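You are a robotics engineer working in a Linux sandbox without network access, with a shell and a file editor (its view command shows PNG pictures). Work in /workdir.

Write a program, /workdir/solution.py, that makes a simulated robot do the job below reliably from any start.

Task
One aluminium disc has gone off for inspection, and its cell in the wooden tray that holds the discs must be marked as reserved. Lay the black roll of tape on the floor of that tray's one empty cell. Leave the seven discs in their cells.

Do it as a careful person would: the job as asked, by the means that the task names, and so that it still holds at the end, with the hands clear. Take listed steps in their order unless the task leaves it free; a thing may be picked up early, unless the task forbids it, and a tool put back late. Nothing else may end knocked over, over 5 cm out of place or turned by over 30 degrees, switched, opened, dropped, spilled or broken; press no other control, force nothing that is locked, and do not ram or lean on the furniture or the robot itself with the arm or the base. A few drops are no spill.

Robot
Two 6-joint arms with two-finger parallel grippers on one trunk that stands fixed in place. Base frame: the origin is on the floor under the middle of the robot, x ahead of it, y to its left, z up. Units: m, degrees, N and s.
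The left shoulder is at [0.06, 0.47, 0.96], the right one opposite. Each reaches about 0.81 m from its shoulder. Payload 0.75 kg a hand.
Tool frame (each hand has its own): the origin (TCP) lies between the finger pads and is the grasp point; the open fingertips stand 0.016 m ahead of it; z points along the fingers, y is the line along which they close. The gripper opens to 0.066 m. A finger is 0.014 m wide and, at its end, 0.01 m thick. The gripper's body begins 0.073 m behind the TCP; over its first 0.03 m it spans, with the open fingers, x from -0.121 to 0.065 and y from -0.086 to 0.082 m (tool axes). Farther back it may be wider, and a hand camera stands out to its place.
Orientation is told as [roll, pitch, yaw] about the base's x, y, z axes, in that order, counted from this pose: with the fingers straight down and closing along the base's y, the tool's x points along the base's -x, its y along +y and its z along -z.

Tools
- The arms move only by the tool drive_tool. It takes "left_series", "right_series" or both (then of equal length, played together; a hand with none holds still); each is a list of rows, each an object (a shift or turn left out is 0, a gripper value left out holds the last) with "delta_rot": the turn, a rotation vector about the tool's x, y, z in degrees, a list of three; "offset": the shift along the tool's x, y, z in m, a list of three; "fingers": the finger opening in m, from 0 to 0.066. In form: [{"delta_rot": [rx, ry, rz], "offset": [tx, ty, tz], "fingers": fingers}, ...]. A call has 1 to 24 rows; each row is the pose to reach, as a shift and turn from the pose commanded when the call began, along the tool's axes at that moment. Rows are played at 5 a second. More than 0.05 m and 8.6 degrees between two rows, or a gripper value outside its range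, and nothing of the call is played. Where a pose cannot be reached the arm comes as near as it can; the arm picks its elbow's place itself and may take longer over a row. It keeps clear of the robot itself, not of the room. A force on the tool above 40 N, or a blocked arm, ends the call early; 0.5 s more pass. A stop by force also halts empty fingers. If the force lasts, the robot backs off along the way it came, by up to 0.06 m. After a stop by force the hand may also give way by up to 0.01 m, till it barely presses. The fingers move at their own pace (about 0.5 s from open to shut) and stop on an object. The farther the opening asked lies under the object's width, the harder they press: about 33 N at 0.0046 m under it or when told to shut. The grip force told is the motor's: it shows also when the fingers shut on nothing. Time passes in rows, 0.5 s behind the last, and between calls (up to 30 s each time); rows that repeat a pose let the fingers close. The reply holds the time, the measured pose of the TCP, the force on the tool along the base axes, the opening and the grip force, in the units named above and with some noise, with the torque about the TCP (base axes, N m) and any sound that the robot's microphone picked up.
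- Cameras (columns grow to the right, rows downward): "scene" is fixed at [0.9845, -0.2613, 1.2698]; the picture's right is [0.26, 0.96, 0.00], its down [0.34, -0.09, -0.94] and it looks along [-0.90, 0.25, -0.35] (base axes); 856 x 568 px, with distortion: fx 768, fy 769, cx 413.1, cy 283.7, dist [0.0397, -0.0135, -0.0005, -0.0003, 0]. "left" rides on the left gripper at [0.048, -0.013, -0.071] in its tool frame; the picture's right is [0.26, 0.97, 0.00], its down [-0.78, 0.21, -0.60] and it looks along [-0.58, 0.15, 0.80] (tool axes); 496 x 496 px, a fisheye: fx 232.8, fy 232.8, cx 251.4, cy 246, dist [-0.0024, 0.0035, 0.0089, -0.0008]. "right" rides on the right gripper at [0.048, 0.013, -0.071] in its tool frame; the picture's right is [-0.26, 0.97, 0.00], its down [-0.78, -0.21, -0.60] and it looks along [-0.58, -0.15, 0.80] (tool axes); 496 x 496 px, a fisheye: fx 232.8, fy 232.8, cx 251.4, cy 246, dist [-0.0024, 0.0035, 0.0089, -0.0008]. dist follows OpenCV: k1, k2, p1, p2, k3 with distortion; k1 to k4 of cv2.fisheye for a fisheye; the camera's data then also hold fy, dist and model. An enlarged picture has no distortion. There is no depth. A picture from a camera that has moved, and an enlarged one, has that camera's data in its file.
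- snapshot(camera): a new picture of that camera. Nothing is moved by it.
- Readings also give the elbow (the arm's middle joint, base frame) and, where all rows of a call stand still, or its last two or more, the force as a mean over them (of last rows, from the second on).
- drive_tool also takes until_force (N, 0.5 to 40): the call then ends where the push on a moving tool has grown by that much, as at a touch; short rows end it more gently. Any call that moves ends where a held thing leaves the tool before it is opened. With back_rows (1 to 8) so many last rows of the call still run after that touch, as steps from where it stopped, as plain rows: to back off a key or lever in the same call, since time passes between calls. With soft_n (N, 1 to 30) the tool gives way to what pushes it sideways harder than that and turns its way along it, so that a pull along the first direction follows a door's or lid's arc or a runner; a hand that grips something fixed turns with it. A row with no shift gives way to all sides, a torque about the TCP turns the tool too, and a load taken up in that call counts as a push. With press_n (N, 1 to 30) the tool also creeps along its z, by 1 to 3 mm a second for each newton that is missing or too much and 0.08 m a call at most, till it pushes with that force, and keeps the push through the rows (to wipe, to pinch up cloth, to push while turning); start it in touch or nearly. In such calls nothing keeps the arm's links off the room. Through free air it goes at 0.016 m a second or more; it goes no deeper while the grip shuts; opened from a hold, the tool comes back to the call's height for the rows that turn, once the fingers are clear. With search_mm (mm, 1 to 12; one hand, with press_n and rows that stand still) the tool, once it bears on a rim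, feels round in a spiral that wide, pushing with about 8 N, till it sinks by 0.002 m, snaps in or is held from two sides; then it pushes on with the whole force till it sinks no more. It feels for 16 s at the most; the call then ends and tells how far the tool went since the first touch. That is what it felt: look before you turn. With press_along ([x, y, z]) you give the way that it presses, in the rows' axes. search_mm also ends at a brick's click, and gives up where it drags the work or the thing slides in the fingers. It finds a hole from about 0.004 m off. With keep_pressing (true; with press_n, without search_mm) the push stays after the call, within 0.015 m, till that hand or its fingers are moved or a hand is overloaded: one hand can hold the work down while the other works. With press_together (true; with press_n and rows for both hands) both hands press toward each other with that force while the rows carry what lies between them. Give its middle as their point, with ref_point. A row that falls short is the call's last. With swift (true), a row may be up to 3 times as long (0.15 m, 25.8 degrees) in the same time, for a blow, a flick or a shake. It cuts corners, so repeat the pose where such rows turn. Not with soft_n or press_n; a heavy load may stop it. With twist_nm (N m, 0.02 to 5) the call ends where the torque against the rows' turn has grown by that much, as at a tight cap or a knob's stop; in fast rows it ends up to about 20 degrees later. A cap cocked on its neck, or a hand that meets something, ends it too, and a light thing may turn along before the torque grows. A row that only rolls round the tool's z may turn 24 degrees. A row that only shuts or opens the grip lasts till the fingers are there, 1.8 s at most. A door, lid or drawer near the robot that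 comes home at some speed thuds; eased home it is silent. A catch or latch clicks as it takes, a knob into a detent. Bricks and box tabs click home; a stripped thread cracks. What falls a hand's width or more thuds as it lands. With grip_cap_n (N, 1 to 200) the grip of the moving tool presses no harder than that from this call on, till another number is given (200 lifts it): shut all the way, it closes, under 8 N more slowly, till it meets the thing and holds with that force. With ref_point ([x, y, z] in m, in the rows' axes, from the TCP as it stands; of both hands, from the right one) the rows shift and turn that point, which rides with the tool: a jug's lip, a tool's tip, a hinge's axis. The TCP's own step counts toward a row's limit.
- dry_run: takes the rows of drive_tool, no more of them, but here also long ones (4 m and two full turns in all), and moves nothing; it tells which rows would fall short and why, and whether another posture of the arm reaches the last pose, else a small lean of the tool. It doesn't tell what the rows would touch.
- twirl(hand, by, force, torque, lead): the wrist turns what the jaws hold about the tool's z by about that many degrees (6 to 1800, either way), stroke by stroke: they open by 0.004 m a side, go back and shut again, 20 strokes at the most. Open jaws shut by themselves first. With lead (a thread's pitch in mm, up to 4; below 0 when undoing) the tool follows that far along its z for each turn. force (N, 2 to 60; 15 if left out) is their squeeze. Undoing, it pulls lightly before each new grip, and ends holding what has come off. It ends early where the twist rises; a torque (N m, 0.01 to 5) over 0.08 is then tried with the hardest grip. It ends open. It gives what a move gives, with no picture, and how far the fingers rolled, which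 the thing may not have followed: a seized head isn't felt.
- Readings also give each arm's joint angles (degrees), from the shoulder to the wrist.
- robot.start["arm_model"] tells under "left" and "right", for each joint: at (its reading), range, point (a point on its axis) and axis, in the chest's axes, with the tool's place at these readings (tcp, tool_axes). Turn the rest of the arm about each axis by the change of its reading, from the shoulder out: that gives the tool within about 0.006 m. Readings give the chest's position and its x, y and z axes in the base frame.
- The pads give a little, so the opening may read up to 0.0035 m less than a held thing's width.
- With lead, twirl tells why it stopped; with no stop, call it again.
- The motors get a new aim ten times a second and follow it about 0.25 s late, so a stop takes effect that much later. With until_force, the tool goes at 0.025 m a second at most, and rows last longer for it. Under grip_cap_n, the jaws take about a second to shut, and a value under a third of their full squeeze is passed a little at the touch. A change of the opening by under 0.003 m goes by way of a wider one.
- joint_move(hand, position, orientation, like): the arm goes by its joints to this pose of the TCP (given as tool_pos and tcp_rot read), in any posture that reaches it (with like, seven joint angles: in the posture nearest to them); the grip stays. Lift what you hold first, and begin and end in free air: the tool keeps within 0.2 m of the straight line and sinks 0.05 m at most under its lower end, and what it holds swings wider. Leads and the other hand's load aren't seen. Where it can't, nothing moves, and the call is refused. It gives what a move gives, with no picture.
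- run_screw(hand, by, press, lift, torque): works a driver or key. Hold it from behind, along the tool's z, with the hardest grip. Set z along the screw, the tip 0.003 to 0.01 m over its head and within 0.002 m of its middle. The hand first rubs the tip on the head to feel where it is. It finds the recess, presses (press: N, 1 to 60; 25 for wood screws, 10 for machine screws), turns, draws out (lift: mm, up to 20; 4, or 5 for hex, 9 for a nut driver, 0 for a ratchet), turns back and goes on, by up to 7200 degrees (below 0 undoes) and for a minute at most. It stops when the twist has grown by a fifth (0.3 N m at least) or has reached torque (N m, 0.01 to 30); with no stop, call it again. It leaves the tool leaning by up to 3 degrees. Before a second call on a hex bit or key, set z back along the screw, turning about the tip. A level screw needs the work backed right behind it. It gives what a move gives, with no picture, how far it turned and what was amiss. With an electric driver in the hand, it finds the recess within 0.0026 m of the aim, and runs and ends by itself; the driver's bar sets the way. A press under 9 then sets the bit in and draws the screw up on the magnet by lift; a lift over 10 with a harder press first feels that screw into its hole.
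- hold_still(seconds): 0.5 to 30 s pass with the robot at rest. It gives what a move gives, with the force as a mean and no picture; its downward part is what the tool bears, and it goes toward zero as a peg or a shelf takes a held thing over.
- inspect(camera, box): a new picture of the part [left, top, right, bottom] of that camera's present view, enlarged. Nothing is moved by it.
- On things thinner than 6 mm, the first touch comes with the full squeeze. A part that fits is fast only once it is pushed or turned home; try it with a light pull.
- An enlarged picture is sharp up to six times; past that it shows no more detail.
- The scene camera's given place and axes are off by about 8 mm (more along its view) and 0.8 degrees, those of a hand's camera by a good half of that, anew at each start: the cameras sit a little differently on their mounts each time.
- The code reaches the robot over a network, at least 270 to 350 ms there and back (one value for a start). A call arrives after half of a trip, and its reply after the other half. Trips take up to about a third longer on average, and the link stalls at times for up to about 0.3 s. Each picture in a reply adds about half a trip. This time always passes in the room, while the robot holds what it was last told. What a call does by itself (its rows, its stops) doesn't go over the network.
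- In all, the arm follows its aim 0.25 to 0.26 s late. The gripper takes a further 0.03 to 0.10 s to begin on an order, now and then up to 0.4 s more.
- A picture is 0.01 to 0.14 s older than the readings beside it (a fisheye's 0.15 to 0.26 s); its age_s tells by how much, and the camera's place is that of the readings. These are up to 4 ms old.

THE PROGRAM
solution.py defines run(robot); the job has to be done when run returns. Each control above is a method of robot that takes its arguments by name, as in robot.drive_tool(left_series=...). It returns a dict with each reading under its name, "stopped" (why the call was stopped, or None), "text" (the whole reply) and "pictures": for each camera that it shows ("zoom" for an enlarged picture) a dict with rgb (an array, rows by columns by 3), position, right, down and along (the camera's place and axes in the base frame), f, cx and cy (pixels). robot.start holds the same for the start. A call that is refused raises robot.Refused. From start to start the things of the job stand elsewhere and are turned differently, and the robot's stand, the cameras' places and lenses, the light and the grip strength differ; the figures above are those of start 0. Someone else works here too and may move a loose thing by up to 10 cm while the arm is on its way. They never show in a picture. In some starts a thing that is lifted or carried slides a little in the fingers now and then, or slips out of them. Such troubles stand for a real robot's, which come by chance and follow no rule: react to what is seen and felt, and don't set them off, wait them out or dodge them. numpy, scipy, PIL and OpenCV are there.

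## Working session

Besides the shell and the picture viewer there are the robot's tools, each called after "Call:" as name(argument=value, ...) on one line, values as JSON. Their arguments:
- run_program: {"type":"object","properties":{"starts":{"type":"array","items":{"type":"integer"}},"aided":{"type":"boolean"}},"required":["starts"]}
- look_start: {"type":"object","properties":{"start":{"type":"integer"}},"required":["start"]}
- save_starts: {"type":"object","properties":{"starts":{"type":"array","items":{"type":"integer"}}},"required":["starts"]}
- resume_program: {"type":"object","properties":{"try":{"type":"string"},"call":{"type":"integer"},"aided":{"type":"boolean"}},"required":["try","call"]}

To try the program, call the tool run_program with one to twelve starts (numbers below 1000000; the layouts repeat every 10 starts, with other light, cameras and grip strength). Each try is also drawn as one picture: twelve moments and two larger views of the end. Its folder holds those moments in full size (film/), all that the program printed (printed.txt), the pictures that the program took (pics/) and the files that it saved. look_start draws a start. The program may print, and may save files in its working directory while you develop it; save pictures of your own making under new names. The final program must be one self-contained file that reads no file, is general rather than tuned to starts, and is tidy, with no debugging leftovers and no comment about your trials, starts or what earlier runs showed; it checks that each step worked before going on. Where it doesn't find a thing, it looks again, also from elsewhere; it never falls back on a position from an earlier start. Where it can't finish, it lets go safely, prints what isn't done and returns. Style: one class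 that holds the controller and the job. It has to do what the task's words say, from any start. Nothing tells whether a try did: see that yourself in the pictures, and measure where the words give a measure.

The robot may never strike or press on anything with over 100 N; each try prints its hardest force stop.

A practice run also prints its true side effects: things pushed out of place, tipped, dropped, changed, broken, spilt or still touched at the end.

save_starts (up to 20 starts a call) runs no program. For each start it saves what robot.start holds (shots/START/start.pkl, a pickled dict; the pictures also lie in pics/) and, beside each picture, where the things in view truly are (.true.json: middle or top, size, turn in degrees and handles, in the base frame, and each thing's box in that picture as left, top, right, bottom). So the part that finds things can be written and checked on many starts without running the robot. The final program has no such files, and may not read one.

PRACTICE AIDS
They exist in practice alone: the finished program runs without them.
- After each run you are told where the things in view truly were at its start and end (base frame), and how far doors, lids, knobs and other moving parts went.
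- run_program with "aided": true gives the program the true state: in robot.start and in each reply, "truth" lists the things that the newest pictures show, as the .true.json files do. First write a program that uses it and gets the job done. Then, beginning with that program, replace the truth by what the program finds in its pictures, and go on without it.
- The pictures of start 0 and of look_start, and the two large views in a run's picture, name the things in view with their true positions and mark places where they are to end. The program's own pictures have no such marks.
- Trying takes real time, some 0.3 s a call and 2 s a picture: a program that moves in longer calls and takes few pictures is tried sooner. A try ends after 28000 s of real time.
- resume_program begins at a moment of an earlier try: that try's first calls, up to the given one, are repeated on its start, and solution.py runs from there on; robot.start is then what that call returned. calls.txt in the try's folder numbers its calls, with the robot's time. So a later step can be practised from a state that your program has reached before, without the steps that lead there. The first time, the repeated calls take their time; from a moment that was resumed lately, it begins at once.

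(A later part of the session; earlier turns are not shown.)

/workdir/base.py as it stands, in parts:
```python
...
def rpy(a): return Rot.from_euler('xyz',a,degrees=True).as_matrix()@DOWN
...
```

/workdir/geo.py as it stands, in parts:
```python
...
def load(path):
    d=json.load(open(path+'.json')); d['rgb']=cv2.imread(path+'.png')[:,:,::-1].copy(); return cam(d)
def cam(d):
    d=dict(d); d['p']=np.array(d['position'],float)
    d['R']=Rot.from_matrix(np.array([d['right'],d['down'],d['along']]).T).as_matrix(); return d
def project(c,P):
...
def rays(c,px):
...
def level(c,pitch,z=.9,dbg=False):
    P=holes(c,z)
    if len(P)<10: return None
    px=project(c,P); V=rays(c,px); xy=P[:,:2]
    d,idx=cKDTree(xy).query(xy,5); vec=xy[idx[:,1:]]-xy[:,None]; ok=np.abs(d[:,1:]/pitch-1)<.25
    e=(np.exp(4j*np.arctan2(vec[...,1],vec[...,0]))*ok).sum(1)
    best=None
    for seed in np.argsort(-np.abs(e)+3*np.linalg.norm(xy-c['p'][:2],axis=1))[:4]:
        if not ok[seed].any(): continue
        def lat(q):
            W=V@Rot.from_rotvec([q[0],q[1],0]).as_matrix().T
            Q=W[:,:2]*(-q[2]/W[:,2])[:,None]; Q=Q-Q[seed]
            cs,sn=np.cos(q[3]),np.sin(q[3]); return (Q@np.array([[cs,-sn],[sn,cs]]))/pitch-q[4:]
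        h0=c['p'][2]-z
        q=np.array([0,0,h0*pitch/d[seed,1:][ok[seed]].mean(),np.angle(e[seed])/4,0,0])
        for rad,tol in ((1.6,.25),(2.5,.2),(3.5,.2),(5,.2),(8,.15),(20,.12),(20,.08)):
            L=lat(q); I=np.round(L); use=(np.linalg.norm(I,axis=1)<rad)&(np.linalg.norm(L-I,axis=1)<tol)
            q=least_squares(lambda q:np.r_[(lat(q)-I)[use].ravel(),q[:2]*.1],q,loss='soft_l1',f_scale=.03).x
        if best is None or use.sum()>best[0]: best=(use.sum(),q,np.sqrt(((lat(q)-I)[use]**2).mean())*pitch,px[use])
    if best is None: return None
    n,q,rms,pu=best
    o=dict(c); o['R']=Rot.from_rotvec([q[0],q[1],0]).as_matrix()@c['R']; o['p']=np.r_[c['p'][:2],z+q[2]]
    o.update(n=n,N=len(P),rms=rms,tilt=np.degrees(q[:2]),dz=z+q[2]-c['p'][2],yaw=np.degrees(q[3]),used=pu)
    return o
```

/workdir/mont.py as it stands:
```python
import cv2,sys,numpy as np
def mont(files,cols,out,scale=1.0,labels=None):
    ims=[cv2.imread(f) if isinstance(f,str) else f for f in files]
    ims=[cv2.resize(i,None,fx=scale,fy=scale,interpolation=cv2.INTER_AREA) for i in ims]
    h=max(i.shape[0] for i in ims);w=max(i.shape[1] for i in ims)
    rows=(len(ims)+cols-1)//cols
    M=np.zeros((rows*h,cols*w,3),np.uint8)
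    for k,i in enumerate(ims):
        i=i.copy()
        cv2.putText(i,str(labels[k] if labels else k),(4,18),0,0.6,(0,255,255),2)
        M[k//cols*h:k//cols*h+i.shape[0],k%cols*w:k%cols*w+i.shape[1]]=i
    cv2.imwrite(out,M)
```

View /workdir/m1.png

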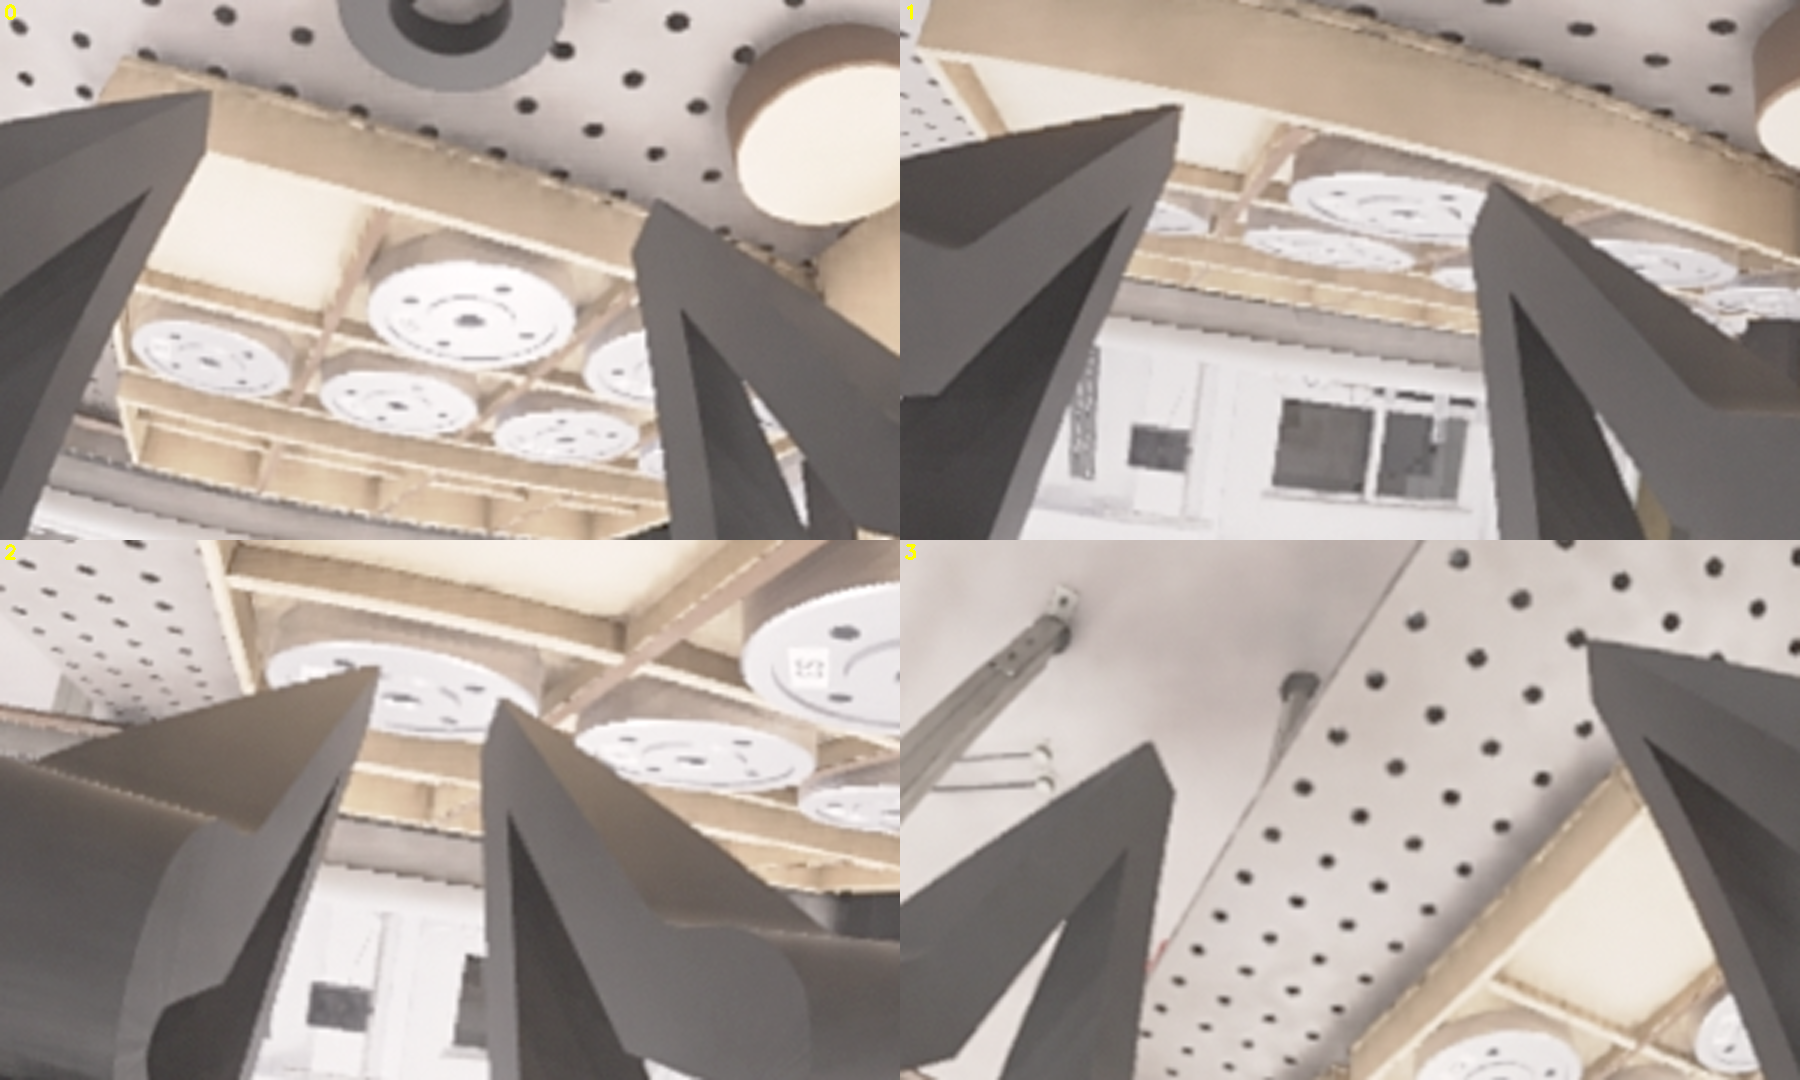

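Call:
save_starts(starts=[20,21,22,23,24,25,26,27,28,29,30,31,32,33,34,35,36,37,38,39])

```text
shots/20: start.pkl, pics/000_scene.true.json, pics/000_right.true.json, pics/000_left.true.json
shots/21: start.pkl, pics/000_scene.true.json, pics/000_right.true.json, pics/000_left.true.json
shots/22: start.pkl, pics/000_scene.true.json, pics/000_right.true.json, pics/000_left.true.json
shots/23: start.pkl, pics/000_scene.true.json, pics/000_right.true.json, pics/000_left.true.json
shots/24: start.pkl, pics/000_scene.true.json, pics/000_right.true.json, pics/000_left.true.json
shots/25: start.pkl, pics/000_scene.true.json, pics/000_right.true.json, pics/000_left.true.json
shots/26: start.pkl, pics/000_scene.true.json, pics/000_right.true.json, pics/000_left.true.json
shots/27: start.pkl, pics/000_scene.true.json, pics/000_right.true.json, pics/000_left.true.json
shots/28: start.pkl, pics/000_scene.true.json, pics/000_right.true.json, pics/000_left.true.json
shots/29: start.pkl, pics/000_scene.true.json, pics/000_right.true.json, pics/000_left.true.json
shots/30: start.pkl, pics/000_scene.true.json, pics/000_right.true.json, pics/000_left.true.json
shots/31: start.pkl, pics/000_scene.true.json, pics/000_right.true.json, pics/000_left.true.json
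shots/32: start.pkl, pics/000_scene.true.json, pics/000_right.true.json, pics/000_left.true.json
shots/33: start.pkl, pics/000_scene.true.json, pics/000_right.true.json, pics/000_left.true.json
shots/34: start.pkl, pics/000_scene.true.json, pics/000_right.true.json, pics/000_left.true.json
shots/35: start.pkl, pics/000_scene.true.json, pics/000_right.true.json, pics/000_left.true.json
shots/36: start.pkl, pics/000_scene.true.json, pics/000_right.true.json, pics/000_left.true.json
shots/37: start.pkl, pics/000_scene.true.json, pics/000_right.true.json, pics/000_left.true.json
shots/38: start.pkl, pics/000_scene.true.json, pics/000_right.true.json, pics/000_left.true.json
shots/39: start.pkl, pics/000_scene.true.json, pics/000_right.true.json, pics/000_left.true.json
```

```bash
cd /workdir; cat > fing.py <<'E'
from geo import *
from base import rpy
def toolcam(c,p,R):
    o=dict(c); o['p']=R.T@(c['p']-p); o['R']=R.T@c['R']; return o
E
python3 - <<'E'
from fing import *
for h in ('left','right'):
    L=[]
    for s in range(40):
        r=pickle.load(open(f'shots/{s}/start.pkl','rb'))
        t=toolcam(cam(r['pictures'][h]),np.array(r[h+'_tool_pos']),rpy(r[h+'_tcp_rot']))
        L.append(np.r_[t['p'],Rot.from_matrix(t['R']).as_rotvec(degrees=True),t['f'],t['cx'],t['cy']])
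    print(h,np.mean(L,0).round(4),np.std(L,0).round(4))
r=pickle.load(open('runs/002_start5/00_a.pkl','rb')); print(r.keys())
r0=pickle.load(open('shots/5/start.pkl','rb'))
t=toolcam(cam(r0['pictures']['left']),np.array(r0['left_tool_pos']),rpy(r0['left_tcp_rot']))
f=lambda x,y,k:np.array([(x-900*(k%2)+.5)/3-.5+100,(y-540*(k//2)+.5)/3-.5+150])
obs={'B':[(-.033,f(210,92,0)),(.033,f(657,200,0)),(-.02255,f(1181,105,1)),(.02255,f(1492,183,1)),(-.00845,f(378,666,2)),(.00845,f(501,700,2))],
'C':[(-.033,f(207,152,0)),(.033,f(633,253,0)),(-.02255,f(1176,160,1)),(.02255,f(1470,235,1)),(.00845,f(483,757,2))]}
for k,o in obs.items():
    s=least_squares(lambda q:np.concatenate([project(t,[q[0],y+q[1]+np.sign(y)*q[3],q[2]])-p for y,p in o]),[0,0,.016,0]); print(k,s.x.round(4),s.fun.round(1))
# edges: a line P0+s*dir mirrored in y
edges={'back':[(-.033,f(0,124,0)),(-.033,f(100,109,0)),(.033,f(899,358,0)),(.033,f(780,277,0)),(-.02255,f(900,160,1)),(.02255,f(1720,345,1)),(-.00845,f(50,759,2)),(.00845,f(810,912,2))],
'inner':[(-.033,f(25,539,0)),(.033,f(673,539,0)),(-.02255,f(1017,539,1)),(.02255,f(1500,539,1)),(-.00845,f(243,1079,2)),(.00845,f(497,1079,2))]}
for k,o in edges.items():
    b=least_squares(lambda q:np.concatenate([project(t,[q[0],y+q[1]+np.sign(y)*q[3],q[2]])-p for y,p in obs['B' if k=='back' else 'C']]),[0,0,.016,0]).x
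    def res(q):
        out=[]
        for y,p in o:
            P=np.array([b[0],y+b[1]+np.sign(y)*b[3],b[2]]); d=np.array([q[0],np.sign(y)*q[1],-1])
            n=np.cross(P-t['p'],d); n/=np.linalg.norm(n); out.append(rays(t,p)[0]@n*233)
        return out
    s=least_squares(res,[0,0]); print(k,s.x.round(3),s.fun.round(1))
E
```

```text
left [ 4.80000e-02 -1.28000e-02 -7.04000e-02 -3.11590e+01 -2.39802e+01
  7.24297e+01  2.32800e+02  2.51400e+02  2.46000e+02] [0.0008 0.0009 0.0002 0.0629 0.0624 0.0582 0.     0.     0.    ]
right [ 4.81000e-02  1.27000e-02 -7.03000e-02 -2.56637e+01 -3.33566e+01
  1.00800e+02  2.32800e+02  2.51400e+02  2.46000e+02] [0.0005 0.0005 0.0002 0.0608 0.0683 0.0513 0.     0.     0.    ]
dict_keys(['stopped', 'text', 'taken', 'truth', 'pictures'])
B [ 0.0081 -0.005   0.0193  0.0005] [-0.1  0.5 -0.1 -0.5 -0.3  0.8  0.5 -0.6 -0.   0.7  0.2 -0.9]
C [-0.0014 -0.0048  0.0193  0.0003] [-0.   0.4  0.  -1.2 -0.5  2.3  0.6 -0.3  0.1 -1.3]
back [0.192 0.485] [ 1.3  0.3 -0.1  0.1  1.   3.4 -0.9 -1.6]
inner [-0.421  0.127] [-0.1 -0.4 -0.5  0.4  0.1 -0.6]
```

```bash
cd /workdir; cat >> fing.py <<'E'
def loggrey(c): return cv2.GaussianBlur(np.log(c['rgb'].astype(np.float32).mean(2)+8),(0,0),.7)
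def sample(img,uv):
    from scipy.ndimage import map_coordinates
    return map_coordinates(img,[uv[...,1],uv[...,0]],order=1,mode='nearest')
def edgecontrast(c,g,P,Q,d):
    a=project(c,P); n=project(c,Q)-a; n*=d/(np.linalg.norm(n,axis=-1,keepdims=True)+1e-9)
    return sample(g,a+n)-sample(g,a-n)
def outline(w,m):
    bx,by,kx,ky,ix,iy,cy=m
    P=[];Q=[]
    for s in(-1,1):
        B=np.array([bx,s*(w/2+by),.016]);C=np.array([-bx,s*(w/2+cy),.016])
        for t in np.linspace(.001,.025,14):
            p=B+t*np.array([kx,s*ky,-1]);P.append(p);Q.append(p+[.001,0,0])
            p=C+t*np.array([ix,s*iy,-1]);P.append(p);Q.append(p+[0,-s*.001,0])
        for t in np.linspace(.1,.9,6):
            p=B+t*(C-B);P.append(p);Q.append(p+[0,-s*.001,0])
    return np.array(P),np.array(Q)
def climb(f,x,sig,rounds=8,n=200,shrink=.65):
    rng=np.random.default_rng(0); x=np.array(x,float); sig=np.array(sig,float)
    for _ in range(rounds):
        X=x+rng.normal(size=(n,len(x)))*sig; X[0]=x; s=f(X); x=X[s.argmax()]; sig=sig*shrink
    return x,s.max()
def fit(t,g,w,m):
    P,Q=outline(w,m)
    def f(X,d): return np.tanh(edgecontrast(t,g,P-X[:,None],Q-X[:,None],d)/.8).mean(1)
    x,_=climb(lambda X:f(X,5),[0,0,0],[.005]*3,3,500)
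    return climb(lambda X:f(X,1.3),x,[.0015]*3,8)
E
python3 - <<'E'
from fing import *
import time
data=[]
for h in ('left','right'):
    for s in range(40):
        r=pickle.load(open(f'shots/{s}/start.pkl','rb'))
        t=toolcam(cam(r['pictures'][h]),np.array(r[h+'_tool_pos']),rpy(r[h+'_tcp_rot']))
        data.append((t,loggrey(t)))
print(np.array([d[0]['p'] for d in data[:12]]).round(4))
m=np.array([.0047,.0005,.192,.485,-.421,.127,.0003])
for it in range(2):
    t0=time.time();X=[fit(t,g,.066,m) for t,g in data]; S=np.array([x[1] for x in X]); X=np.array([x[0] for x in X])
    print(time.time()-t0,X[:40].mean(0).round(4),X[40:].mean(0).round(4),X.std(0).round(4),np.abs(X).max(0).round(4),np.sort(S)[:6].round(2),S.mean())
    def f(M):
        out=[]
        for mm in M:
            P,Q=outline(.066,mm); out.append(np.mean([np.tanh(edgecontrast(t,g,P-x,Q-x,1.3)/.8).mean() for (t,g),x in zip(data[::3],X[::3])]))
        return np.array(out)
    m,sc=climb(f,m,[.0002,0,.02,0,0,.01,.0001],6,40,.7); print(m.round(4),sc)
tot=X+np.array([d[0]['p'] for d in data]); print(tot[:40].std(0),tot[40:].std(0))
E
```

```text
[[ 0.0495 -0.012  -0.0702]
 [ 0.0488 -0.0138 -0.0703]
 [ 0.047  -0.0129 -0.0707]
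 [ 0.0471 -0.0118 -0.0705]
 [ 0.0468 -0.0129 -0.0704]
 [ 0.0483 -0.0135 -0.0704]
 [ 0.0486 -0.0119 -0.0703]
 [ 0.0471 -0.0136 -0.0705]
 [ 0.0467 -0.0131 -0.0706]
 [ 0.049  -0.0123 -0.0704]
 [ 0.0477 -0.0138 -0.0705]
 [ 0.0469 -0.0117 -0.0703]]
15.000022172927856 [-0.0041  0.0001 -0.0007] [-0.0033  0.0005 -0.0024] [0.0038 0.003  0.0045] [0.0137 0.0104 0.0109] [0.25 0.34 0.38 0.38 0.4  0.41] 0.6282699
[ 4.800e-03  5.000e-04  1.897e-01  4.850e-01 -4.210e-01  1.188e-01
  4.000e-04] 0.6300934
13.257625579833984 [-0.0041  0.0001 -0.0005] [-0.0032  0.0005 -0.0023] [0.0038 0.003  0.0047] [0.0138 0.0104 0.0111] [0.25 0.34 0.38 0.39 0.41 0.41] 0.6327872
[ 4.800e-03  5.000e-04  1.900e-01  4.850e-01 -4.210e-01  1.232e-01
  3.000e-04] 0.63286525
[0.00354874 0.00315459 0.00548876] [0.0039065  0.00280226 0.00348937]
```

```bash
cd /workdir; python3 - <<'E'
from fing import *
from mont import *
data=[]
for h in ('left','right'):
    for s in range(40):
        r=pickle.load(open(f'shots/{s}/start.pkl','rb'))
        t=toolcam(cam(r['pictures'][h]),np.array(r[h+'_tool_pos']),rpy(r[h+'_tcp_rot']))
        data.append((t,loggrey(t)))
m=np.array([.0048,.0005,.19,.485,-.421,.122,.0003])
def fit2(t,g,w,m):
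    P,Q=outline(w,m)
    def f(X,d): return np.tanh(edgecontrast(t,g,P-X[:,None],Q-X[:,None],d)/.8).mean(1)
    G=np.stack(np.meshgrid(*[np.arange(-.010,.0101,.00125)]*3),-1).reshape(-1,3)+[-.004,0,-.001]
    x=G[f(G,2.5).argmax()]
    return climb(lambda X:f(X,1.3),x,[.0012]*3,10,100,.75)
X=[fit2(t,g,.066,m) for t,g in data]; S=np.array([x[1] for x in X]); X=np.array([x[0] for x in X])
print(X[:40].mean(0).round(4),X[40:].mean(0).round(4),X.std(0).round(4),np.sort(S)[:8].round(2),S.mean())
print((X[:14]*1000).round(1))
P,Q=outline(.066,m); ims=[]
for i in list(np.argsort(S)[:3])+list(np.argsort(-np.abs(X[:,2]))[:3]):
    t=data[i][0]; im=cv2.resize(t['rgb'][150:330,100:400,::-1],None,fx=2,fy=2,interpolation=cv2.INTER_CUBIC)
    for u in (project(t,P-X[i])-[100,150]+.5)*2-.5: cv2.circle(im,tuple(np.round(u).astype(int)),1,(0,0,255),-1)
    ims.append(im); print(i,X[i].round(4),S[i])
mont(ims,3,'m1.png')
E
```

```text
[-0.0036  0.0004 -0.0018] [-0.0033  0.0005 -0.0021] [0.0039 0.0031 0.0045] [0.25 0.38 0.43 0.44 0.46 0.47 0.48 0.49] 0.641415
[[-11.2  -3.4  -3.7]
 [ -0.6   0.1  -3.3]
 [ -4.5   3.    6.6]
 [ -1.4  -1.6  -3.5]
 [ -1.3  -3.6  -3.9]
 [ -3.9   4.9  -3.5]
 [ -5.4  -1.5   3.5]
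 [ -5.3   3.8  -0.4]
 [ -3.1   0.   -0.9]
 [ -5.6   3.3  -0.5]
 [ -3.8  -4.1   0.4]
 [  1.9  -2.3  -5.8]
 [ -5.4  -1.2  -7.1]
 [ -6.    2.    0.2]]
14 [-0.0071  0.0064  0.0081] 0.250049
3 [-0.0014 -0.0016 -0.0035] 0.37996528
22 [-0.0001  0.0022 -0.0129] 0.4326822
22 [-0.0001  0.0022 -0.0129] 0.4326822
15 [ 0.0014  0.0001 -0.0112] 0.48587394
27 [ 0.0016  0.0104 -0.0106] 0.49530378
```

View /workdir/m1.png

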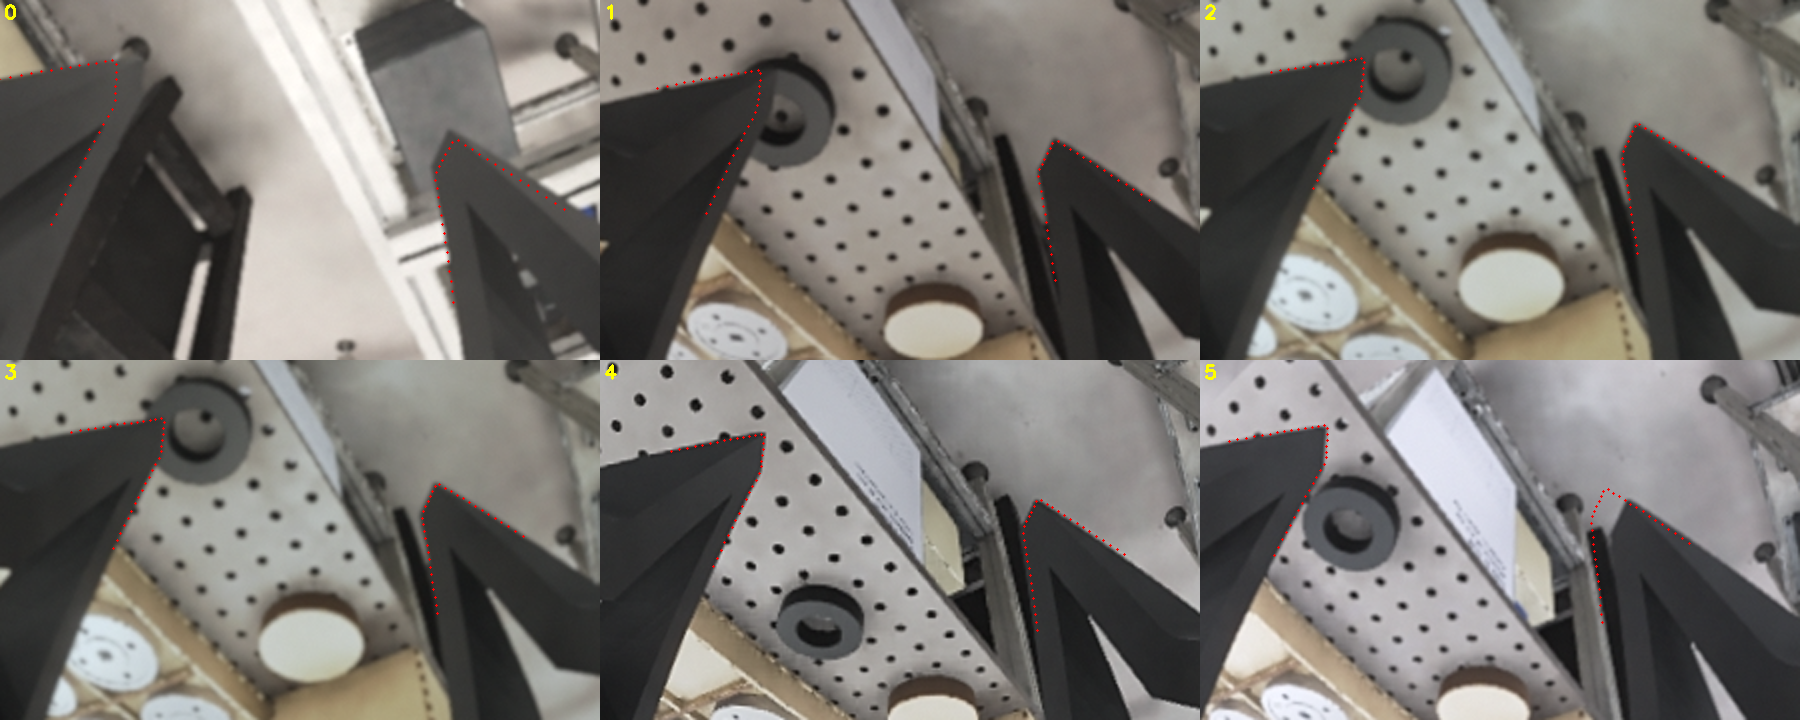

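```bash
cd /workdir; python3 - <<'E'
import re
s=open('geo.py').read()
s=s.replace("return (Q@np.array([[cs,-sn],[sn,cs]]))/pitch-q[4:]","return (Q@np.array([[cs,-sn],[sn,cs]]))/pitch*[1+q[6],1-q[6]]-q[4:6]")
s=s.replace("np.angle(e[seed])/4,0,0])","np.angle(e[seed])/4,0,0,0])").replace("q[:2]*.1]","q[:2]*.1,q[6]*.5]").replace("used=pu","used=pu,asp=q[6]")
open('geo.py','w').write(s)
from fing import *
from geo import level
def ringscore(c,g,X,d=1.):
    a=np.linspace(0,2*np.pi,72,endpoint=False); U=np.stack([np.cos(a),np.sin(a),0*a],1)
    C=np.c_[X[:,:2],np.full(len(X),.919)][:,None]; ro=X[:,2,None,None]; ri=X[:,3,None,None]
    face=((c['p']-C-U*ro)*U).sum(-1)>0
    P=C+U*ro-face[...,None]*[0,0,.019]
    s=np.tanh(edgecontrast(c,g,P,P+U*.001,d)/1.).mean(1)
    P=C+U*ri
    return s+np.tanh(np.abs(edgecontrast(c,g,P,P+U*.001,d))/1.).mean(1)
out=[]
for s in range(40):
  for h in('left','right'):
    c=load(f'shots/{s}/pics/000_{h}'); T=[t for t in json.load(open(f'shots/{s}/pics/000_{h}.true.json'))['things'] if 'tape' in t['name']]
    if not T: continue
    o=level(c,.0303)
    if o is None or o['n']<25: continue
    g=loggrey(c); p=T[0]['centre']
    x,sc=climb(lambda X:ringscore(o,g,X,3),[p[0],p[1],.036,.019],[.012,.012,0,0],5,300)
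    x,sc=climb(lambda X:ringscore(o,g,X),x,[.002,.002,.001,.001],8,200)
    if sc>.75: out.append(np.r_[(x[:2]-p[:2])*1000,x[2:]*1000,sc,o['n'],o['rms']*1000,abs(o['asp'])*100,o['tilt'],(o['yaw']+45+22.5)%45-22.5,o['dz']*1000])
np.set_printoptions(suppress=True,linewidth=150)
out=np.array(out); print(out.round(2)[:25]); print(np.median(out,0).round(2),out.std(0).round(2),len(out))
E
```

```text
[[  2.48  -1.31  35.53  18.77   0.84  39.     0.3    1.28   0.98   0.19   0.06   2.94]
 [  9.84  -2.78  35.37  18.55   0.84  47.     0.29   1.31   0.96   1.15  -0.95   3.05]
 [ -0.41  -2.04  35.56  18.73   0.92  54.     0.28   1.37  -2.76  -0.25   1.65   4.39]
 [  4.82  12.57  34.94  18.09   0.87  26.     0.13   1.29  -1.3   -1.28   3.49   0.89]
 [ -0.94   6.04  35.59  18.81   0.79  47.     0.21   1.41  -0.01   1.67  -0.94   6.66]
 [  5.08  -1.02  35.22  18.59   0.81  37.     0.23   1.31   1.13   0.39  -0.13  -0.97]
 [  5.63  -9.35  35.52  18.57   0.89  38.     0.36   1.64  -0.21   0.88  -1.23   5.33]
 [-10.67  -2.39  35.48  18.61   0.88  46.     0.36   1.5   -2.95   0.32   1.84  -1.09]
 [  9.31  16.44  35.12  18.27   0.91  37.     0.41   1.09  -1.07  -1.69   3.21   9.73]
 [ -0.56 -18.54  35.12  18.57   0.88  29.     0.36   1.71   3.69   0.08  -4.59   2.79]
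 [ -7.61  -4.64  35.45  18.76   0.78  35.     0.28   1.22   0.89   0.42  -0.05   2.47]
 [  7.91  -1.28  35.73  18.66   0.87  42.     0.41   1.33   0.57   0.93  -1.03   1.9 ]
 [  7.97  19.57  34.89  17.84   0.85  27.     0.16   1.11  -1.48  -1.2    3.67   1.5 ]
 [  3.31  -1.17  35.54  18.73   0.85  61.     0.2    1.34   4.17  -1.24  -3.92  -3.74]
 [ 10.21  -2.92  35.76  18.9    0.89  30.     0.39   1.26   0.88   0.64   2.23   4.56]
 [  1.44  -1.84  35.41  18.7    0.9   44.     0.26   1.45   1.26   0.16  -0.01   1.85]
 [  9.44  -4.86  35.38  18.39   0.86  40.     0.31   1.49   0.43   0.42  -1.44   2.8 ]
 [ -7.57   4.45  35.34  18.29   0.8   47.     0.21   1.32  -2.75  -0.08   1.29   3.7 ]
 [  3.34  22.12  34.4   17.99   0.77  30.     0.16   1.08  -0.77  -1.21   3.55  -2.05]
 [  8.34 -18.54  35.09  18.54   0.85  39.     0.25   1.59   3.12  -0.35  -5.18   1.35]
 [  5.9   -2.22  35.72  18.98   0.87  32.     0.51   1.28   0.53   0.13   1.65   1.19]]
[ 4.82 -1.84 35.41 18.59  0.86 39.    0.28  1.32  0.53  0.16 -0.01  2.47] [ 5.91 10.27  0.32  0.29  0.04  8.81  0.09  0.16  1.9   0.87  2.52  2.92] 21
```

```bash
mkdir -p /workdir/dev; cd /workdir; cat > dev/p0_head.py <<'E'
"""Lay the black roll of tape on the floor of the disc tray's one empty cell."""
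import cv2
import numpy as np
from scipy.optimize import least_squares
from scipy.spatial import cKDTree
from scipy.spatial.transform import Rotation


class TapeJob:
    """Finds roll and cell, pinches the roll by its wall, lays it down and checks the result.

    Lengths are in metres, in the base frame. Heights count from the table: each picture is
    levelled on the table's hole grid, which also tells how far the arm's readings are off.
    """

    TABLE, HOLE_PITCH = 0.900, 0.0303
    CELL_FLOOR, WALL_TOP, DISC_TOP = 0.928, 0.940, 0.946
    CELL_PITCH, CELL_HALF, DISC_RADIUS = 0.1155, 0.0545, 0.048
    OUTER, INNER, HEIGHT = 0.036, 0.019, 0.019

    SHOULDER = {"left": np.array([0.06, 0.47, 0.96]), "right": np.array([0.06, -0.47, 0.96])}
    WRIST_REACH, HAND_LENGTH = 0.603, 0.200
    TIP_Z, TIP_NEAR, TIP_FAR = 0.0175, 0.0083, -0.0013
    FLARE_NEAR, FLARE_FAR, FLARE_BACK = 0.19, -0.42, 0.485
    WIDE, PINCH = 0.066, 0.042
    UP = np.array([0.0, 0.0, 1.0])
    DOWN = np.diag([-1.0, 1.0, -1.0])

E
cat > dev/p1_cam.py <<'E'
    # ------------------------------------------------------------------ geometry

    @staticmethod
    def turn(vector):
        return Rotation.from_rotvec(vector).as_matrix()

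    @classmethod
    def align(cls, start, end):
        """The smallest rotation that takes one unit vector to another."""
        axis = np.cross(start, end)
        sine = np.linalg.norm(axis)
        return cls.turn(axis / (sine + 1e-12) * np.arctan2(sine, np.dot(start, end)))

    @staticmethod
    def grid(*axes):
        return np.stack(np.meshgrid(*axes, indexing="ij"), -1).reshape(-1, len(axes))

    @staticmethod
    def climb(score, start, spread, rounds=8, samples=120):
        """Maximises a score that rates many candidates at once; returns the best and its score."""
        random = np.random.default_rng(0)
        best, spread = np.array(start, float), np.array(spread, float)
        for _ in range(rounds):
            tries = best + random.normal(size=(samples, len(best))) * spread
            tries[0] = best
            scores = score(tries)
            best, spread = tries[scores.argmax()], spread * 0.7
        return best, scores.max()

    # ------------------------------------------------------------------ pictures

    @staticmethod
    def project(view, points):
        x, y, z = np.moveaxis((points - view["p"]) @ view["R"], -1, 0)
        k = view["dist"]
        if view["model"] == "fisheye":
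            off_axis = np.hypot(x, y) + 1e-12
            angle = np.minimum(np.arctan2(off_axis, z), 1.5)
            a2 = angle * angle
            scale = angle * (1 + a2 * (k[0] + a2 * (k[1] + a2 * (k[2] + a2 * k[3])))) / off_axis
            a, b = x * scale, y * scale
        else:
            x, y = x / np.maximum(z, 1e-3), y / np.maximum(z, 1e-3)
            r2 = np.minimum(x * x + y * y, 1.5)
            scale = 1 + r2 * (k[0] + r2 * (k[1] + r2 * k[4]))
            a = x * scale + 2 * k[2] * x * y + k[3] * (r2 + 2 * x * x)
            b = y * scale + 2 * k[3] * x * y + k[2] * (r2 + 2 * y * y)
        return np.stack([view["cx"] + view["f"] * a, view["cy"] + view["fy"] * b], -1)

    @staticmethod
    def sample(image, pixels):
        flat = pixels.reshape(-1, 2).astype(np.float32)
        padded = np.resize(flat, (len(flat) // 1024 + 1, 1024, 2))
        values = cv2.remap(image, padded, None, cv2.INTER_LINEAR, borderValue=0)
        return values.ravel()[:len(flat)].reshape(pixels.shape[:-1])

    def contrast(self, view, points, outward, reach, layer="light"):
        """The step in a picture layer across edge points, and whether these are in sight."""
        pixels = self.project(view, points)
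        across = self.project(view, points + 0.001 * outward) - pixels
        across *= reach / (np.linalg.norm(across, axis=-1, keepdims=True) + 1e-9)
        step = self.sample(view[layer], pixels + across) - self.sample(view[layer], pixels - across)
        return step, self.sample(view["clear"], pixels)

    def top_view(self, view, layer, around, half, height, step):
        """A layer as seen from straight above on a level plane, and the plane's points."""
        ticks = np.arange(-half, half + step / 2, step)
        points = self.grid(around[0] + ticks, around[1] + ticks, [height])
        points = points.reshape(len(ticks), len(ticks), 3)
        pixels = self.project(view, points)
        return self.sample(view[layer], pixels), self.sample(view["clear"], pixels), points

    def make_view(self, picture):
        """Camera pose and the layers that the finders use: light (log), yellow and clear."""
        rgb = cv2.GaussianBlur(picture["rgb"].astype(np.float32), (0, 0), 0.6)
        axes = np.array([picture["right"], picture["down"], picture["along"]]).T
        view = dict(picture, p=np.array(picture["position"], float), levelled=False,
                    R=Rotation.from_matrix(axes).as_matrix(), light=np.log(rgb.mean(2) + 8))
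        rows, columns = np.indices(rgb.shape[:2])
        clear = np.zeros(rgb.shape[:2], np.float32)
        clear[3:-3, 3:-3] = 1
        if view["model"] == "fisheye":
            clear[np.hypot(columns - view["cx"], rows - view["cy"]) > 1.11 * view["f"]] = 0
        yellow = (rgb[..., 1] - rgb[..., 2]) / (rgb[..., 1] + rgb[..., 2] + 20)
        lit = (clear > 0) & (view["light"] >= np.median(view["light"][clear > 0]))
        view.update(clear=clear, yellow=yellow - np.percentile(yellow[lit], 25))
        return view

    def table_holes(self, view, around):
        light, clear, points = self.top_view(view, "light", around, 0.27, self.TABLE, 0.001)
        kernel = cv2.getStructuringElement(cv2.MORPH_ELLIPSE, (17, 17))
        ground = cv2.morphologyEx(cv2.GaussianBlur(light, (0, 0), 1), cv2.MORPH_CLOSE, kernel)
        dark = (ground - light > 0.33) & (clear > 0.9)
        _, _, stats, middles = cv2.connectedComponentsWithStats(dark.astype(np.uint8))
        wide, high, area = stats[:, 2], stats[:, 3], stats[:, 4]
        round_ = (np.maximum(wide, high) < 1.6 * np.minimum(wide, high)) & (area > 0.6 * wide * high)
        middles = middles[round_ & (area > 20) & (area < 130)]
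        return points[0, 0] + 0.001 * np.c_[middles[:, ::-1], np.zeros(len(middles))]

    def fit_hole_grid(self, view, around):
        """The turn that levels the camera, its height over the table and the grid's direction."""
        holes = self.table_holes(view, around)
        if len(holes) < 12:
            return None
        rays = holes - view["p"]
        gaps, near = cKDTree(holes).query(holes, 5)
        links = holes[near[:, 1:]] - holes[:, None]
        regular = np.abs(gaps[:, 1:] / self.HOLE_PITCH - 1) < 0.25
        cross = (np.exp(4j * np.arctan2(links[..., 1], links[..., 0])) * regular).sum(1)

        def indices(q, seed):
            tilted = rays @ self.turn([q[0], q[1], 0]).T
            flat = tilted[:, :2] * (-q[2] / tilted[:, 2:])
            flat = (flat - flat[seed]) @ self.turn([0, 0, q[3]])[:2, :2]
            return flat / self.HOLE_PITCH * [1 + q[6], 1 - q[6]] - q[4:6]

        best = None
        for seed in np.argsort(3 * np.linalg.norm(rays[:, :2], axis=1) - np.abs(cross))[:3]:
            if regular[seed].sum() < 2:
                continue
            height = -rays[seed, 2] * self.HOLE_PITCH / gaps[seed, 1:][regular[seed]].mean()
            q = np.array([0, 0, height, np.angle(cross[seed]) / 4, 0, 0, 0])
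            for radius, slack in ((1.6, .25), (2.5, .2), (4, .2), (7, .15), (20, .12), (20, .06)):
                whole = np.round(indices(q, seed))
                miss = np.linalg.norm(indices(q, seed) - whole, axis=1)
                used = (np.linalg.norm(whole, axis=1) < radius) & (miss < slack)
                q = least_squares(
                    lambda q: np.r_[(indices(q, seed) - whole)[used].ravel(), 0.1 * q[:2], q[6]],
                    q, loss="soft_l1", f_scale=0.02, max_nfev=20).x
            spread = np.linalg.eigvalsh(np.cov(whole[used].T))[0] if used.sum() >= 12 else 0
            if spread > 0.6 and np.hypot(*q[:2]) < 0.2 and (best is None or used.sum() > best["count"]):
                best = dict(count=used.sum(), tilt=self.turn([q[0], q[1], 0]), height=q[2],
                            direction=q[3], rays=rays[used])
        return best

E
cat > dev/p2_find.py <<'E'
    # ------------------------------------------------------------------ finding the cell

    def find_discs(self, view, around, half):
        """Middles of the aluminium discs: grey rounds with a dark bore, set in wood."""
        step = 0.002
        yellow, clear, points = self.top_view(view, "yellow", around, half, self.DISC_TOP, step)
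        light = self.top_view(view, "light", around, half, self.DISC_TOP, step)[0]
        radius = np.hypot(*np.meshgrid(*[np.arange(-32, 33) * step] * 2))

        def mean(layer, inner, outer):
            kernel = ((radius >= inner) & (radius <= outer)).astype(np.float32)
            kernel /= kernel.sum()
            seen = cv2.filter2D(clear, -1, kernel, borderType=cv2.BORDER_CONSTANT)
            total = cv2.filter2D(layer * clear, -1, kernel, borderType=cv2.BORDER_CONSTANT)
            return np.where(seen > 0.5, total / np.maximum(seen, 0.5), np.nan)

        in_wood = (mean(yellow, 0.051, 0.063) - mean(yellow, 0, 0.044)) / 0.04
        bore = (mean(light, 0.010, 0.017) - mean(light, 0, 0.006)) / 0.35
        face = mean(light, 0.010, 0.044)
        plain = 0.3 / np.sqrt(np.maximum(mean(light ** 2, 0.010, 0.044) - face ** 2, 1e-4))
        score = np.nan_to_num(np.minimum(np.minimum(in_wood, bore), plain))
        rank = np.where(score > 0.5, in_wood + bore, 0).astype(np.float32)
        return points[(rank > 0) & (rank == cv2.dilate(rank, np.ones((41, 41))))]

    def find_cell(self, view, around, half):
        """The wooden, disc-less corner of a square of cells whose diagonal holds two discs."""
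        discs = self.find_discs(view, around, half)[:, :2]
        floor = self.grid(*[np.linspace(-0.03, 0.03, 9)] * 2, [0.0])
        best = None
        for first in discs:
            for second in discs:
                diagonal = second - first
                if abs(np.linalg.norm(diagonal) / self.CELL_PITCH / np.sqrt(2) - 1) > 0.12:
                    continue
                middle = (first + second + [-diagonal[1], diagonal[0]]) / 2
                if np.linalg.norm(discs - middle, axis=1).min() < 0.06:
                    continue
                cell = self.fit_tray(discs, middle, np.arctan2(*diagonal[::-1]) + np.pi / 4)
                pixels = self.project(view, cell["p"] + floor)
                seen = self.sample(view["clear"], pixels) > 0.9
                if seen.mean() < 0.6:
                    continue
                metal = self.project(view, np.r_[first, self.DISC_TOP] + floor)
                wood = (np.median(self.sample(view["yellow"], pixels)[seen])
                        - np.median(self.sample(view["yellow"], metal)))
                light = self.sample(view["light"], pixels)[seen]
                dip = np.median(light) - light.min()
                cell["score"] = min(wood / 0.04, 1) - max(dip - 0.25, 0)
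                if cell["score"] > 0.4 and (best is None or cell["score"] > best["score"]):
                    best = cell
        return best

    def fit_tray(self, discs, middle, yaw):
        """The cell's pose from the grid on which the discs lie, and the discs' grid places."""
        steps = (discs - middle) @ self.turn([0, 0, yaw])[:2, :2] / self.CELL_PITCH
        places = np.round(steps)
        on_grid = np.linalg.norm(steps - places, axis=1) < 0.25
        near = on_grid & (np.abs(places).max(1) <= 1)
        model, seen = places[near] @ [1, 1j] * self.CELL_PITCH, discs[near] @ [1, 1j]
        yaw = np.angle(np.vdot(model - model.mean(), seen - seen.mean()))
        middle = seen.mean() - model.mean() * np.exp(1j * yaw)
        return dict(p=np.array([middle.real, middle.imag, self.CELL_FLOOR]), yaw=yaw,
                    places=places[on_grid])

    # ------------------------------------------------------------------ finding the roll

    def roll_score(self, view, middles, normals, reach, count=48):
        """How well rolls in these poses match the picture's edges, from 0 to 1."""
        normals = normals * np.sign(((view["p"] - middles) * normals).sum(-1, keepdims=True))
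        first = np.cross(normals, [0.61, 0.79, 0.05])
        first /= np.linalg.norm(first, axis=-1, keepdims=True)
        angles = np.linspace(0, 2 * np.pi, count, endpoint=False)[:, None]
        out = first[:, None] * np.cos(angles) + np.cross(normals, first)[:, None] * np.sin(angles)
        rise = normals[:, None] * self.HEIGHT
        top = middles[:, None] + rise / 2
        rim = top + out * (self.OUTER - 0.0003)
        facing = ((view["p"] - rim) * out).sum(-1) > 0
        outline, seen_outline = self.contrast(view, rim - rise * facing[..., None], out, reach)
        shoulder, seen_shoulder = self.contrast(view, rim, out, reach)
        bore, seen_bore = self.contrast(view, top + out * self.INNER, out, reach)
        seen_shoulder = 0.5 * seen_shoulder * facing
        total = (np.tanh(outline / 0.5) * seen_outline
                 + np.tanh(np.abs(shoulder) / 0.3) * seen_shoulder
                 + 0.5 * np.tanh(np.abs(bore) / 0.3) * seen_bore).sum(-1)
        weight = (seen_outline + seen_shoulder + 0.5 * seen_bore).sum(-1)
        return total / np.maximum(weight, 0.8 * count)

    def fit_level_roll(self, view, middle, spread):
        """Refines a roll that lies flat at a known height."""
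        def score(tries, reach):
            middles = np.c_[tries, np.full(len(tries), middle[2])]
            return self.roll_score(view, middles, np.tile(self.UP, (len(tries), 1)), reach)

        best, _ = self.climb(lambda t: score(t, 3.5), middle[:2], [spread] * 2, 3)
        best, value = self.climb(lambda t: score(t, 1.5), best, [0.0015] * 2, 5, 40)
        return dict(p=np.r_[best, middle[2]], n=self.UP, score=value)

    def dark_rings(self, view, around, half, base):
        """Places where a dark ring on lighter ground may lie at this height, likeliest first."""
        step = 0.003
        light, clear, points = self.top_view(view, "light", around, half, base + self.HEIGHT, step)
        radius = np.hypot(*np.meshgrid(*[np.arange(-20, 21) * step] * 2))

        def mean(layer, inner, outer):
            kernel = ((radius >= inner) & (radius <= outer)).astype(np.float32)
            seen = cv2.filter2D(clear, -1, kernel / kernel.sum())
            total = cv2.filter2D(layer * clear, -1, kernel / kernel.sum())
            return np.where(seen > 0.35, total / np.maximum(seen, 0.35), np.nan)

        ring = mean(light, 0.022, 0.033)
        rough = np.sqrt(np.maximum(mean(light ** 2, 0.022, 0.033) - ring ** 2, 0))
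        score = np.nan_to_num(mean(light, 0.039, 0.051) - ring - rough).astype(np.float32)
        peaks = (score > 0.03) & (score == cv2.dilate(score, np.ones((13, 13))))
        return points[peaks][np.argsort(-score[peaks])] - self.UP * self.HEIGHT / 2

    def find_level_roll(self, view, around, half, base):
        fits = [self.fit_level_roll(view, middle, 0.004)
                for middle in self.dark_rings(view, around, half, base)[:6]]
        return max(fits, key=lambda fit: fit["score"], default=None)
E
cat > dev/t_scene.py <<'E'
import sys,pickle,json,time,numpy as np
exec(''.join(open(f'dev/{f}.py').read() for f in('p0_head','p1_cam','p2_find')))
np.set_printoptions(suppress=True,linewidth=170)
J=TapeJob.__new__(TapeJob)
for s in range(int(sys.argv[1]),int(sys.argv[2])):
    r=pickle.load(open(f'shots/{s}/start.pkl','rb')); T=json.load(open(f'shots/{s}/pics/000_scene.true.json'))['things']
    tape=[t for t in T if 'tape' in t['name']][0]['centre']; cell=[t for t in T if 'cell' in t['name']][0]
    t0=time.time(); v=J.make_view(r['pictures']['scene'])
    c=J.find_cell(v,[.55,0],.7)
    if c is None: print(s,'no cell',J.find_discs(v,[.55,0],.7).round(3)); continue
    e0=(c['p']-cell['top'])[:2]*1000
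    g=J.fit_hole_grid(v,c['p'])
    if g: v['R']=g['tilt']@v['R']; v['p'][2]=.9+g['height']; c=J.find_cell(v,c['p'],.4)
    ro=J.find_level_roll(v,c['p'],.5,.9)
    print(s,e0.round(0),((c['p']-cell['top'])[:2]*1000).round(0),round((np.degrees(c['yaw'])+22.5)%45-22.5,1),len(c['places']),round(c['score'],2),'grid',g and (g['count'],round((np.degrees(g['direction'])+22.5)%45-22.5,1)),'roll',((ro['p']-tape)[:2]*1000).round(0),round(ro['score'],2),round(time.time()-t0,1))
E
python3 dev/t_scene.py 0 40 | sed 's/np\.[a-z0-9]*//g'
```

```text
0 [-13.  11.] [-1.  6.] -2.8 6 0.71 grid ((30), (-0.3)) roll [13. -3.] 0.38 2.6
1 [ -0. -16.] [ 2. -9.] 0.2 4 1 grid ((43), (-0.3)) roll [ 18. -18.] 0.39 2.5
2 [ 1. 18.] [ -2. -10.] 3.3 4 0.74 grid ((33), (-0.3)) roll [10. 14.] 0.31 2.2
3 [-30. 278.] [-35. 278.] 7.0 3 1 grid ((29), (-0.0)) roll [34. -8.] 0.32 2.4
4 [15. -4.] [ 8. -6.] 1.4 2 0.61 grid ((68), (0.4)) roll [ 4. -4.] 0.74 2.3
5 [  5. -10.] [17. -7.] 0.7 2 1 grid ((78), (0.0)) roll [34. -9.] 0.32 2.4
6 [482. 110.] [482. 110.] 12.0 6 0.82 grid None roll [915. 264.] 0.35 1.4
7 [-5. -9.] [1. 3.] -2.6 4 0.79 grid ((41), (-0.2)) roll [23. 11.] 0.32 1.8
8 [20.  3.] [-0. -2.] 0.7 2 0.75 grid ((63), (0.1)) roll [17. -0.] 0.28 2.1
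9 [29. -3.] [13.  2.] 5.0 3 0.84 grid ((53), (-0.5)) roll [21.  5.] 0.44 2.1
10 [-10. -16.] [  4. -22.] 4.5 7 1 grid ((31), (0.5)) roll [ 11. -23.] 0.4 1.8
11 [ -3. -10.] [ -1. -11.] 4.1 5 0.73 grid ((49), (0.1)) roll [ 27. -58.] 0.29 1.9
12 [  4. 258.] [ 11. 263.] 13.4 3 1 grid ((29), (0.4)) roll [39. 16.] 0.25 1.8
13 [-13.  -9.] [ -3. -16.] 6.3 6 0.97 grid ((66), (0.5)) roll [ 24. -24.] 0.34 1.9
14 [10. 21.] [-10.  10.] 0.2 6 0.77 grid ((60), (-0.2)) roll [ 7. 17.] 0.35 2.1
15 [-76. 388.] [-65. 384.] -2.7 2 0.65 grid ((14), (-0.6)) roll [25. -2.] 0.28 1.7
16 [-12.   1.] [ -6. -11.] 1.0 4 0.83 grid ((81), (0.8)) roll [  9. -19.] 0.44 1.8
17 [ 3. -4.] [ 8. -8.] 3.8 5 0.78 grid ((36), (-0.3)) roll [ 35. -12.] 0.3 1.8
18 [ -5. -10.] [-10.  -8.] 4.8 4 1 grid ((58), (0.4)) roll [ 14. -11.] 0.36 1.9
19 [13. -4.] [-7. -4.] 2.6 4 0.95 grid ((49), (-0.4)) roll [4. 5.] 0.35 1.9
20 [19. -5.] [16. -4.] 0.0 2 1 grid ((40), (-0.5)) roll [32. -3.] 0.32 1.9
21 [  7. 250.] [ 20. 235.] -9.6 2 1 grid ((30), (-0.2)) roll [ 24. -12.] 0.32 1.9
22 [ 33. 450.] [ 33. 450.] 13.1 3 1 grid None roll [-12.  16.] 0.51 1.6
23 [11. -4.] [ 7. -1.] 0.7 3 1 grid ((67), (-0.5)) roll [23.  9.] 0.35 1.9
24 [-85. 428.] [ 38. 320.] 15.3 3 0.96 grid ((15), (-0.9)) roll [23. 10.] 0.3 1.9
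25 [-8.  4.] [ 11. 293.] 12.6 4 1 grid ((71), (-0.9)) roll [19. 18.] 0.28 2.1
26 [  2. -14.] [  2. -12.] 1.0 3 0.61 grid ((62), (0.6)) roll [  0. -12.] 0.62 1.8
27 [-15.   1.] [-4. -2.] 3.3 5 1 grid ((54), (-0.6)) roll [13. -5.] 0.31 1.9
28 [ 17. -12.] [ 14. -17.] 1.4 2 1 grid ((73), (0.2)) roll [ 32. -17.] 0.31 1.9
29 [ 28. -70.] [ 2. 11.] 0.2 4 1 grid ((75), (-0.1)) roll [-211.  386.] 0.56 1.9
30 [277. 457.] [277. 457.] 21.7 8 1 grid None roll [-43. 697.] 0.38 1.4
31 [110. 174.] [112. 165.] -15.0 2 0.91 grid ((36), (0.9)) roll [  1. -11.] 0.34 1.7
32 [-13.  -1.] [  1. -19.] 0.7 4 0.79 grid ((32), (0.9)) roll [ 12. -26.] 0.4 2.1
33 [-9. -5.] [-20.  -3.] 4.3 4 1 grid ((68), (-0.1)) roll [ 3. -5.] 0.33 1.8
34 [ 13. -13.] [ 6. -9.] 4.6 4 0.84 grid ((82), (0.3)) roll [ 8. -5.] 0.69 1.9Traceback (most recent call last):
  File "/workdir/dev/t_scene.py", line 14, in <module>
    ro=J.find_level_roll(v,c['p'],.5,.9)
                           ~^^^^^
TypeError: 'NoneType' object is not subscriptable
```

```bash
cd /workdir; cat > dev/v_scene.py <<'E'
import sys,pickle,json,time,numpy as np
sys.path.insert(0,'.')
from mont import mont
exec(''.join(open(f'dev/{f}.py').read() for f in('p0_head','p1_cam','p2_find')))
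J=TapeJob.__new__(TapeJob); ims=[]
S=[int(a) for a in sys.argv[1:]]
for s in S:
    r=pickle.load(open(f'shots/{s}/start.pkl','rb')); T=json.load(open(f'shots/{s}/pics/000_scene.true.json'))['things']
    cell=np.array([t for t in T if 'cell' in t['name']][0]['top']); a=cell+[.03,.1,0]
    v=J.make_view(r['pictures']['scene'])
    for k in range(3): v[k]=v['rgb'][...,2-k].astype(np.float32)
    im=np.stack([J.top_view(v,k,a,.3,.946,.002)[0] for k in range(3)],-1).astype(np.uint8).copy()
    y=np.clip(J.top_view(v,'yellow',a,.3,.946,.002)[0]*1200+60,0,255).astype(np.uint8)
    for d in J.find_discs(v,a,.3): cv2.circle(im,tuple(((d[:2]-a[:2]+.3)/.002).astype(int)[::-1]),24,(0,0,255),1)
    ims+=[im,np.dstack([y]*3)]
mont(ims,6,'m1.png',1,[s for s in S for _ in 'ab'])
E
python3 dev/v_scene.py 3 6 12 15 22 24 30 31 35
```

```text
(no output)
```

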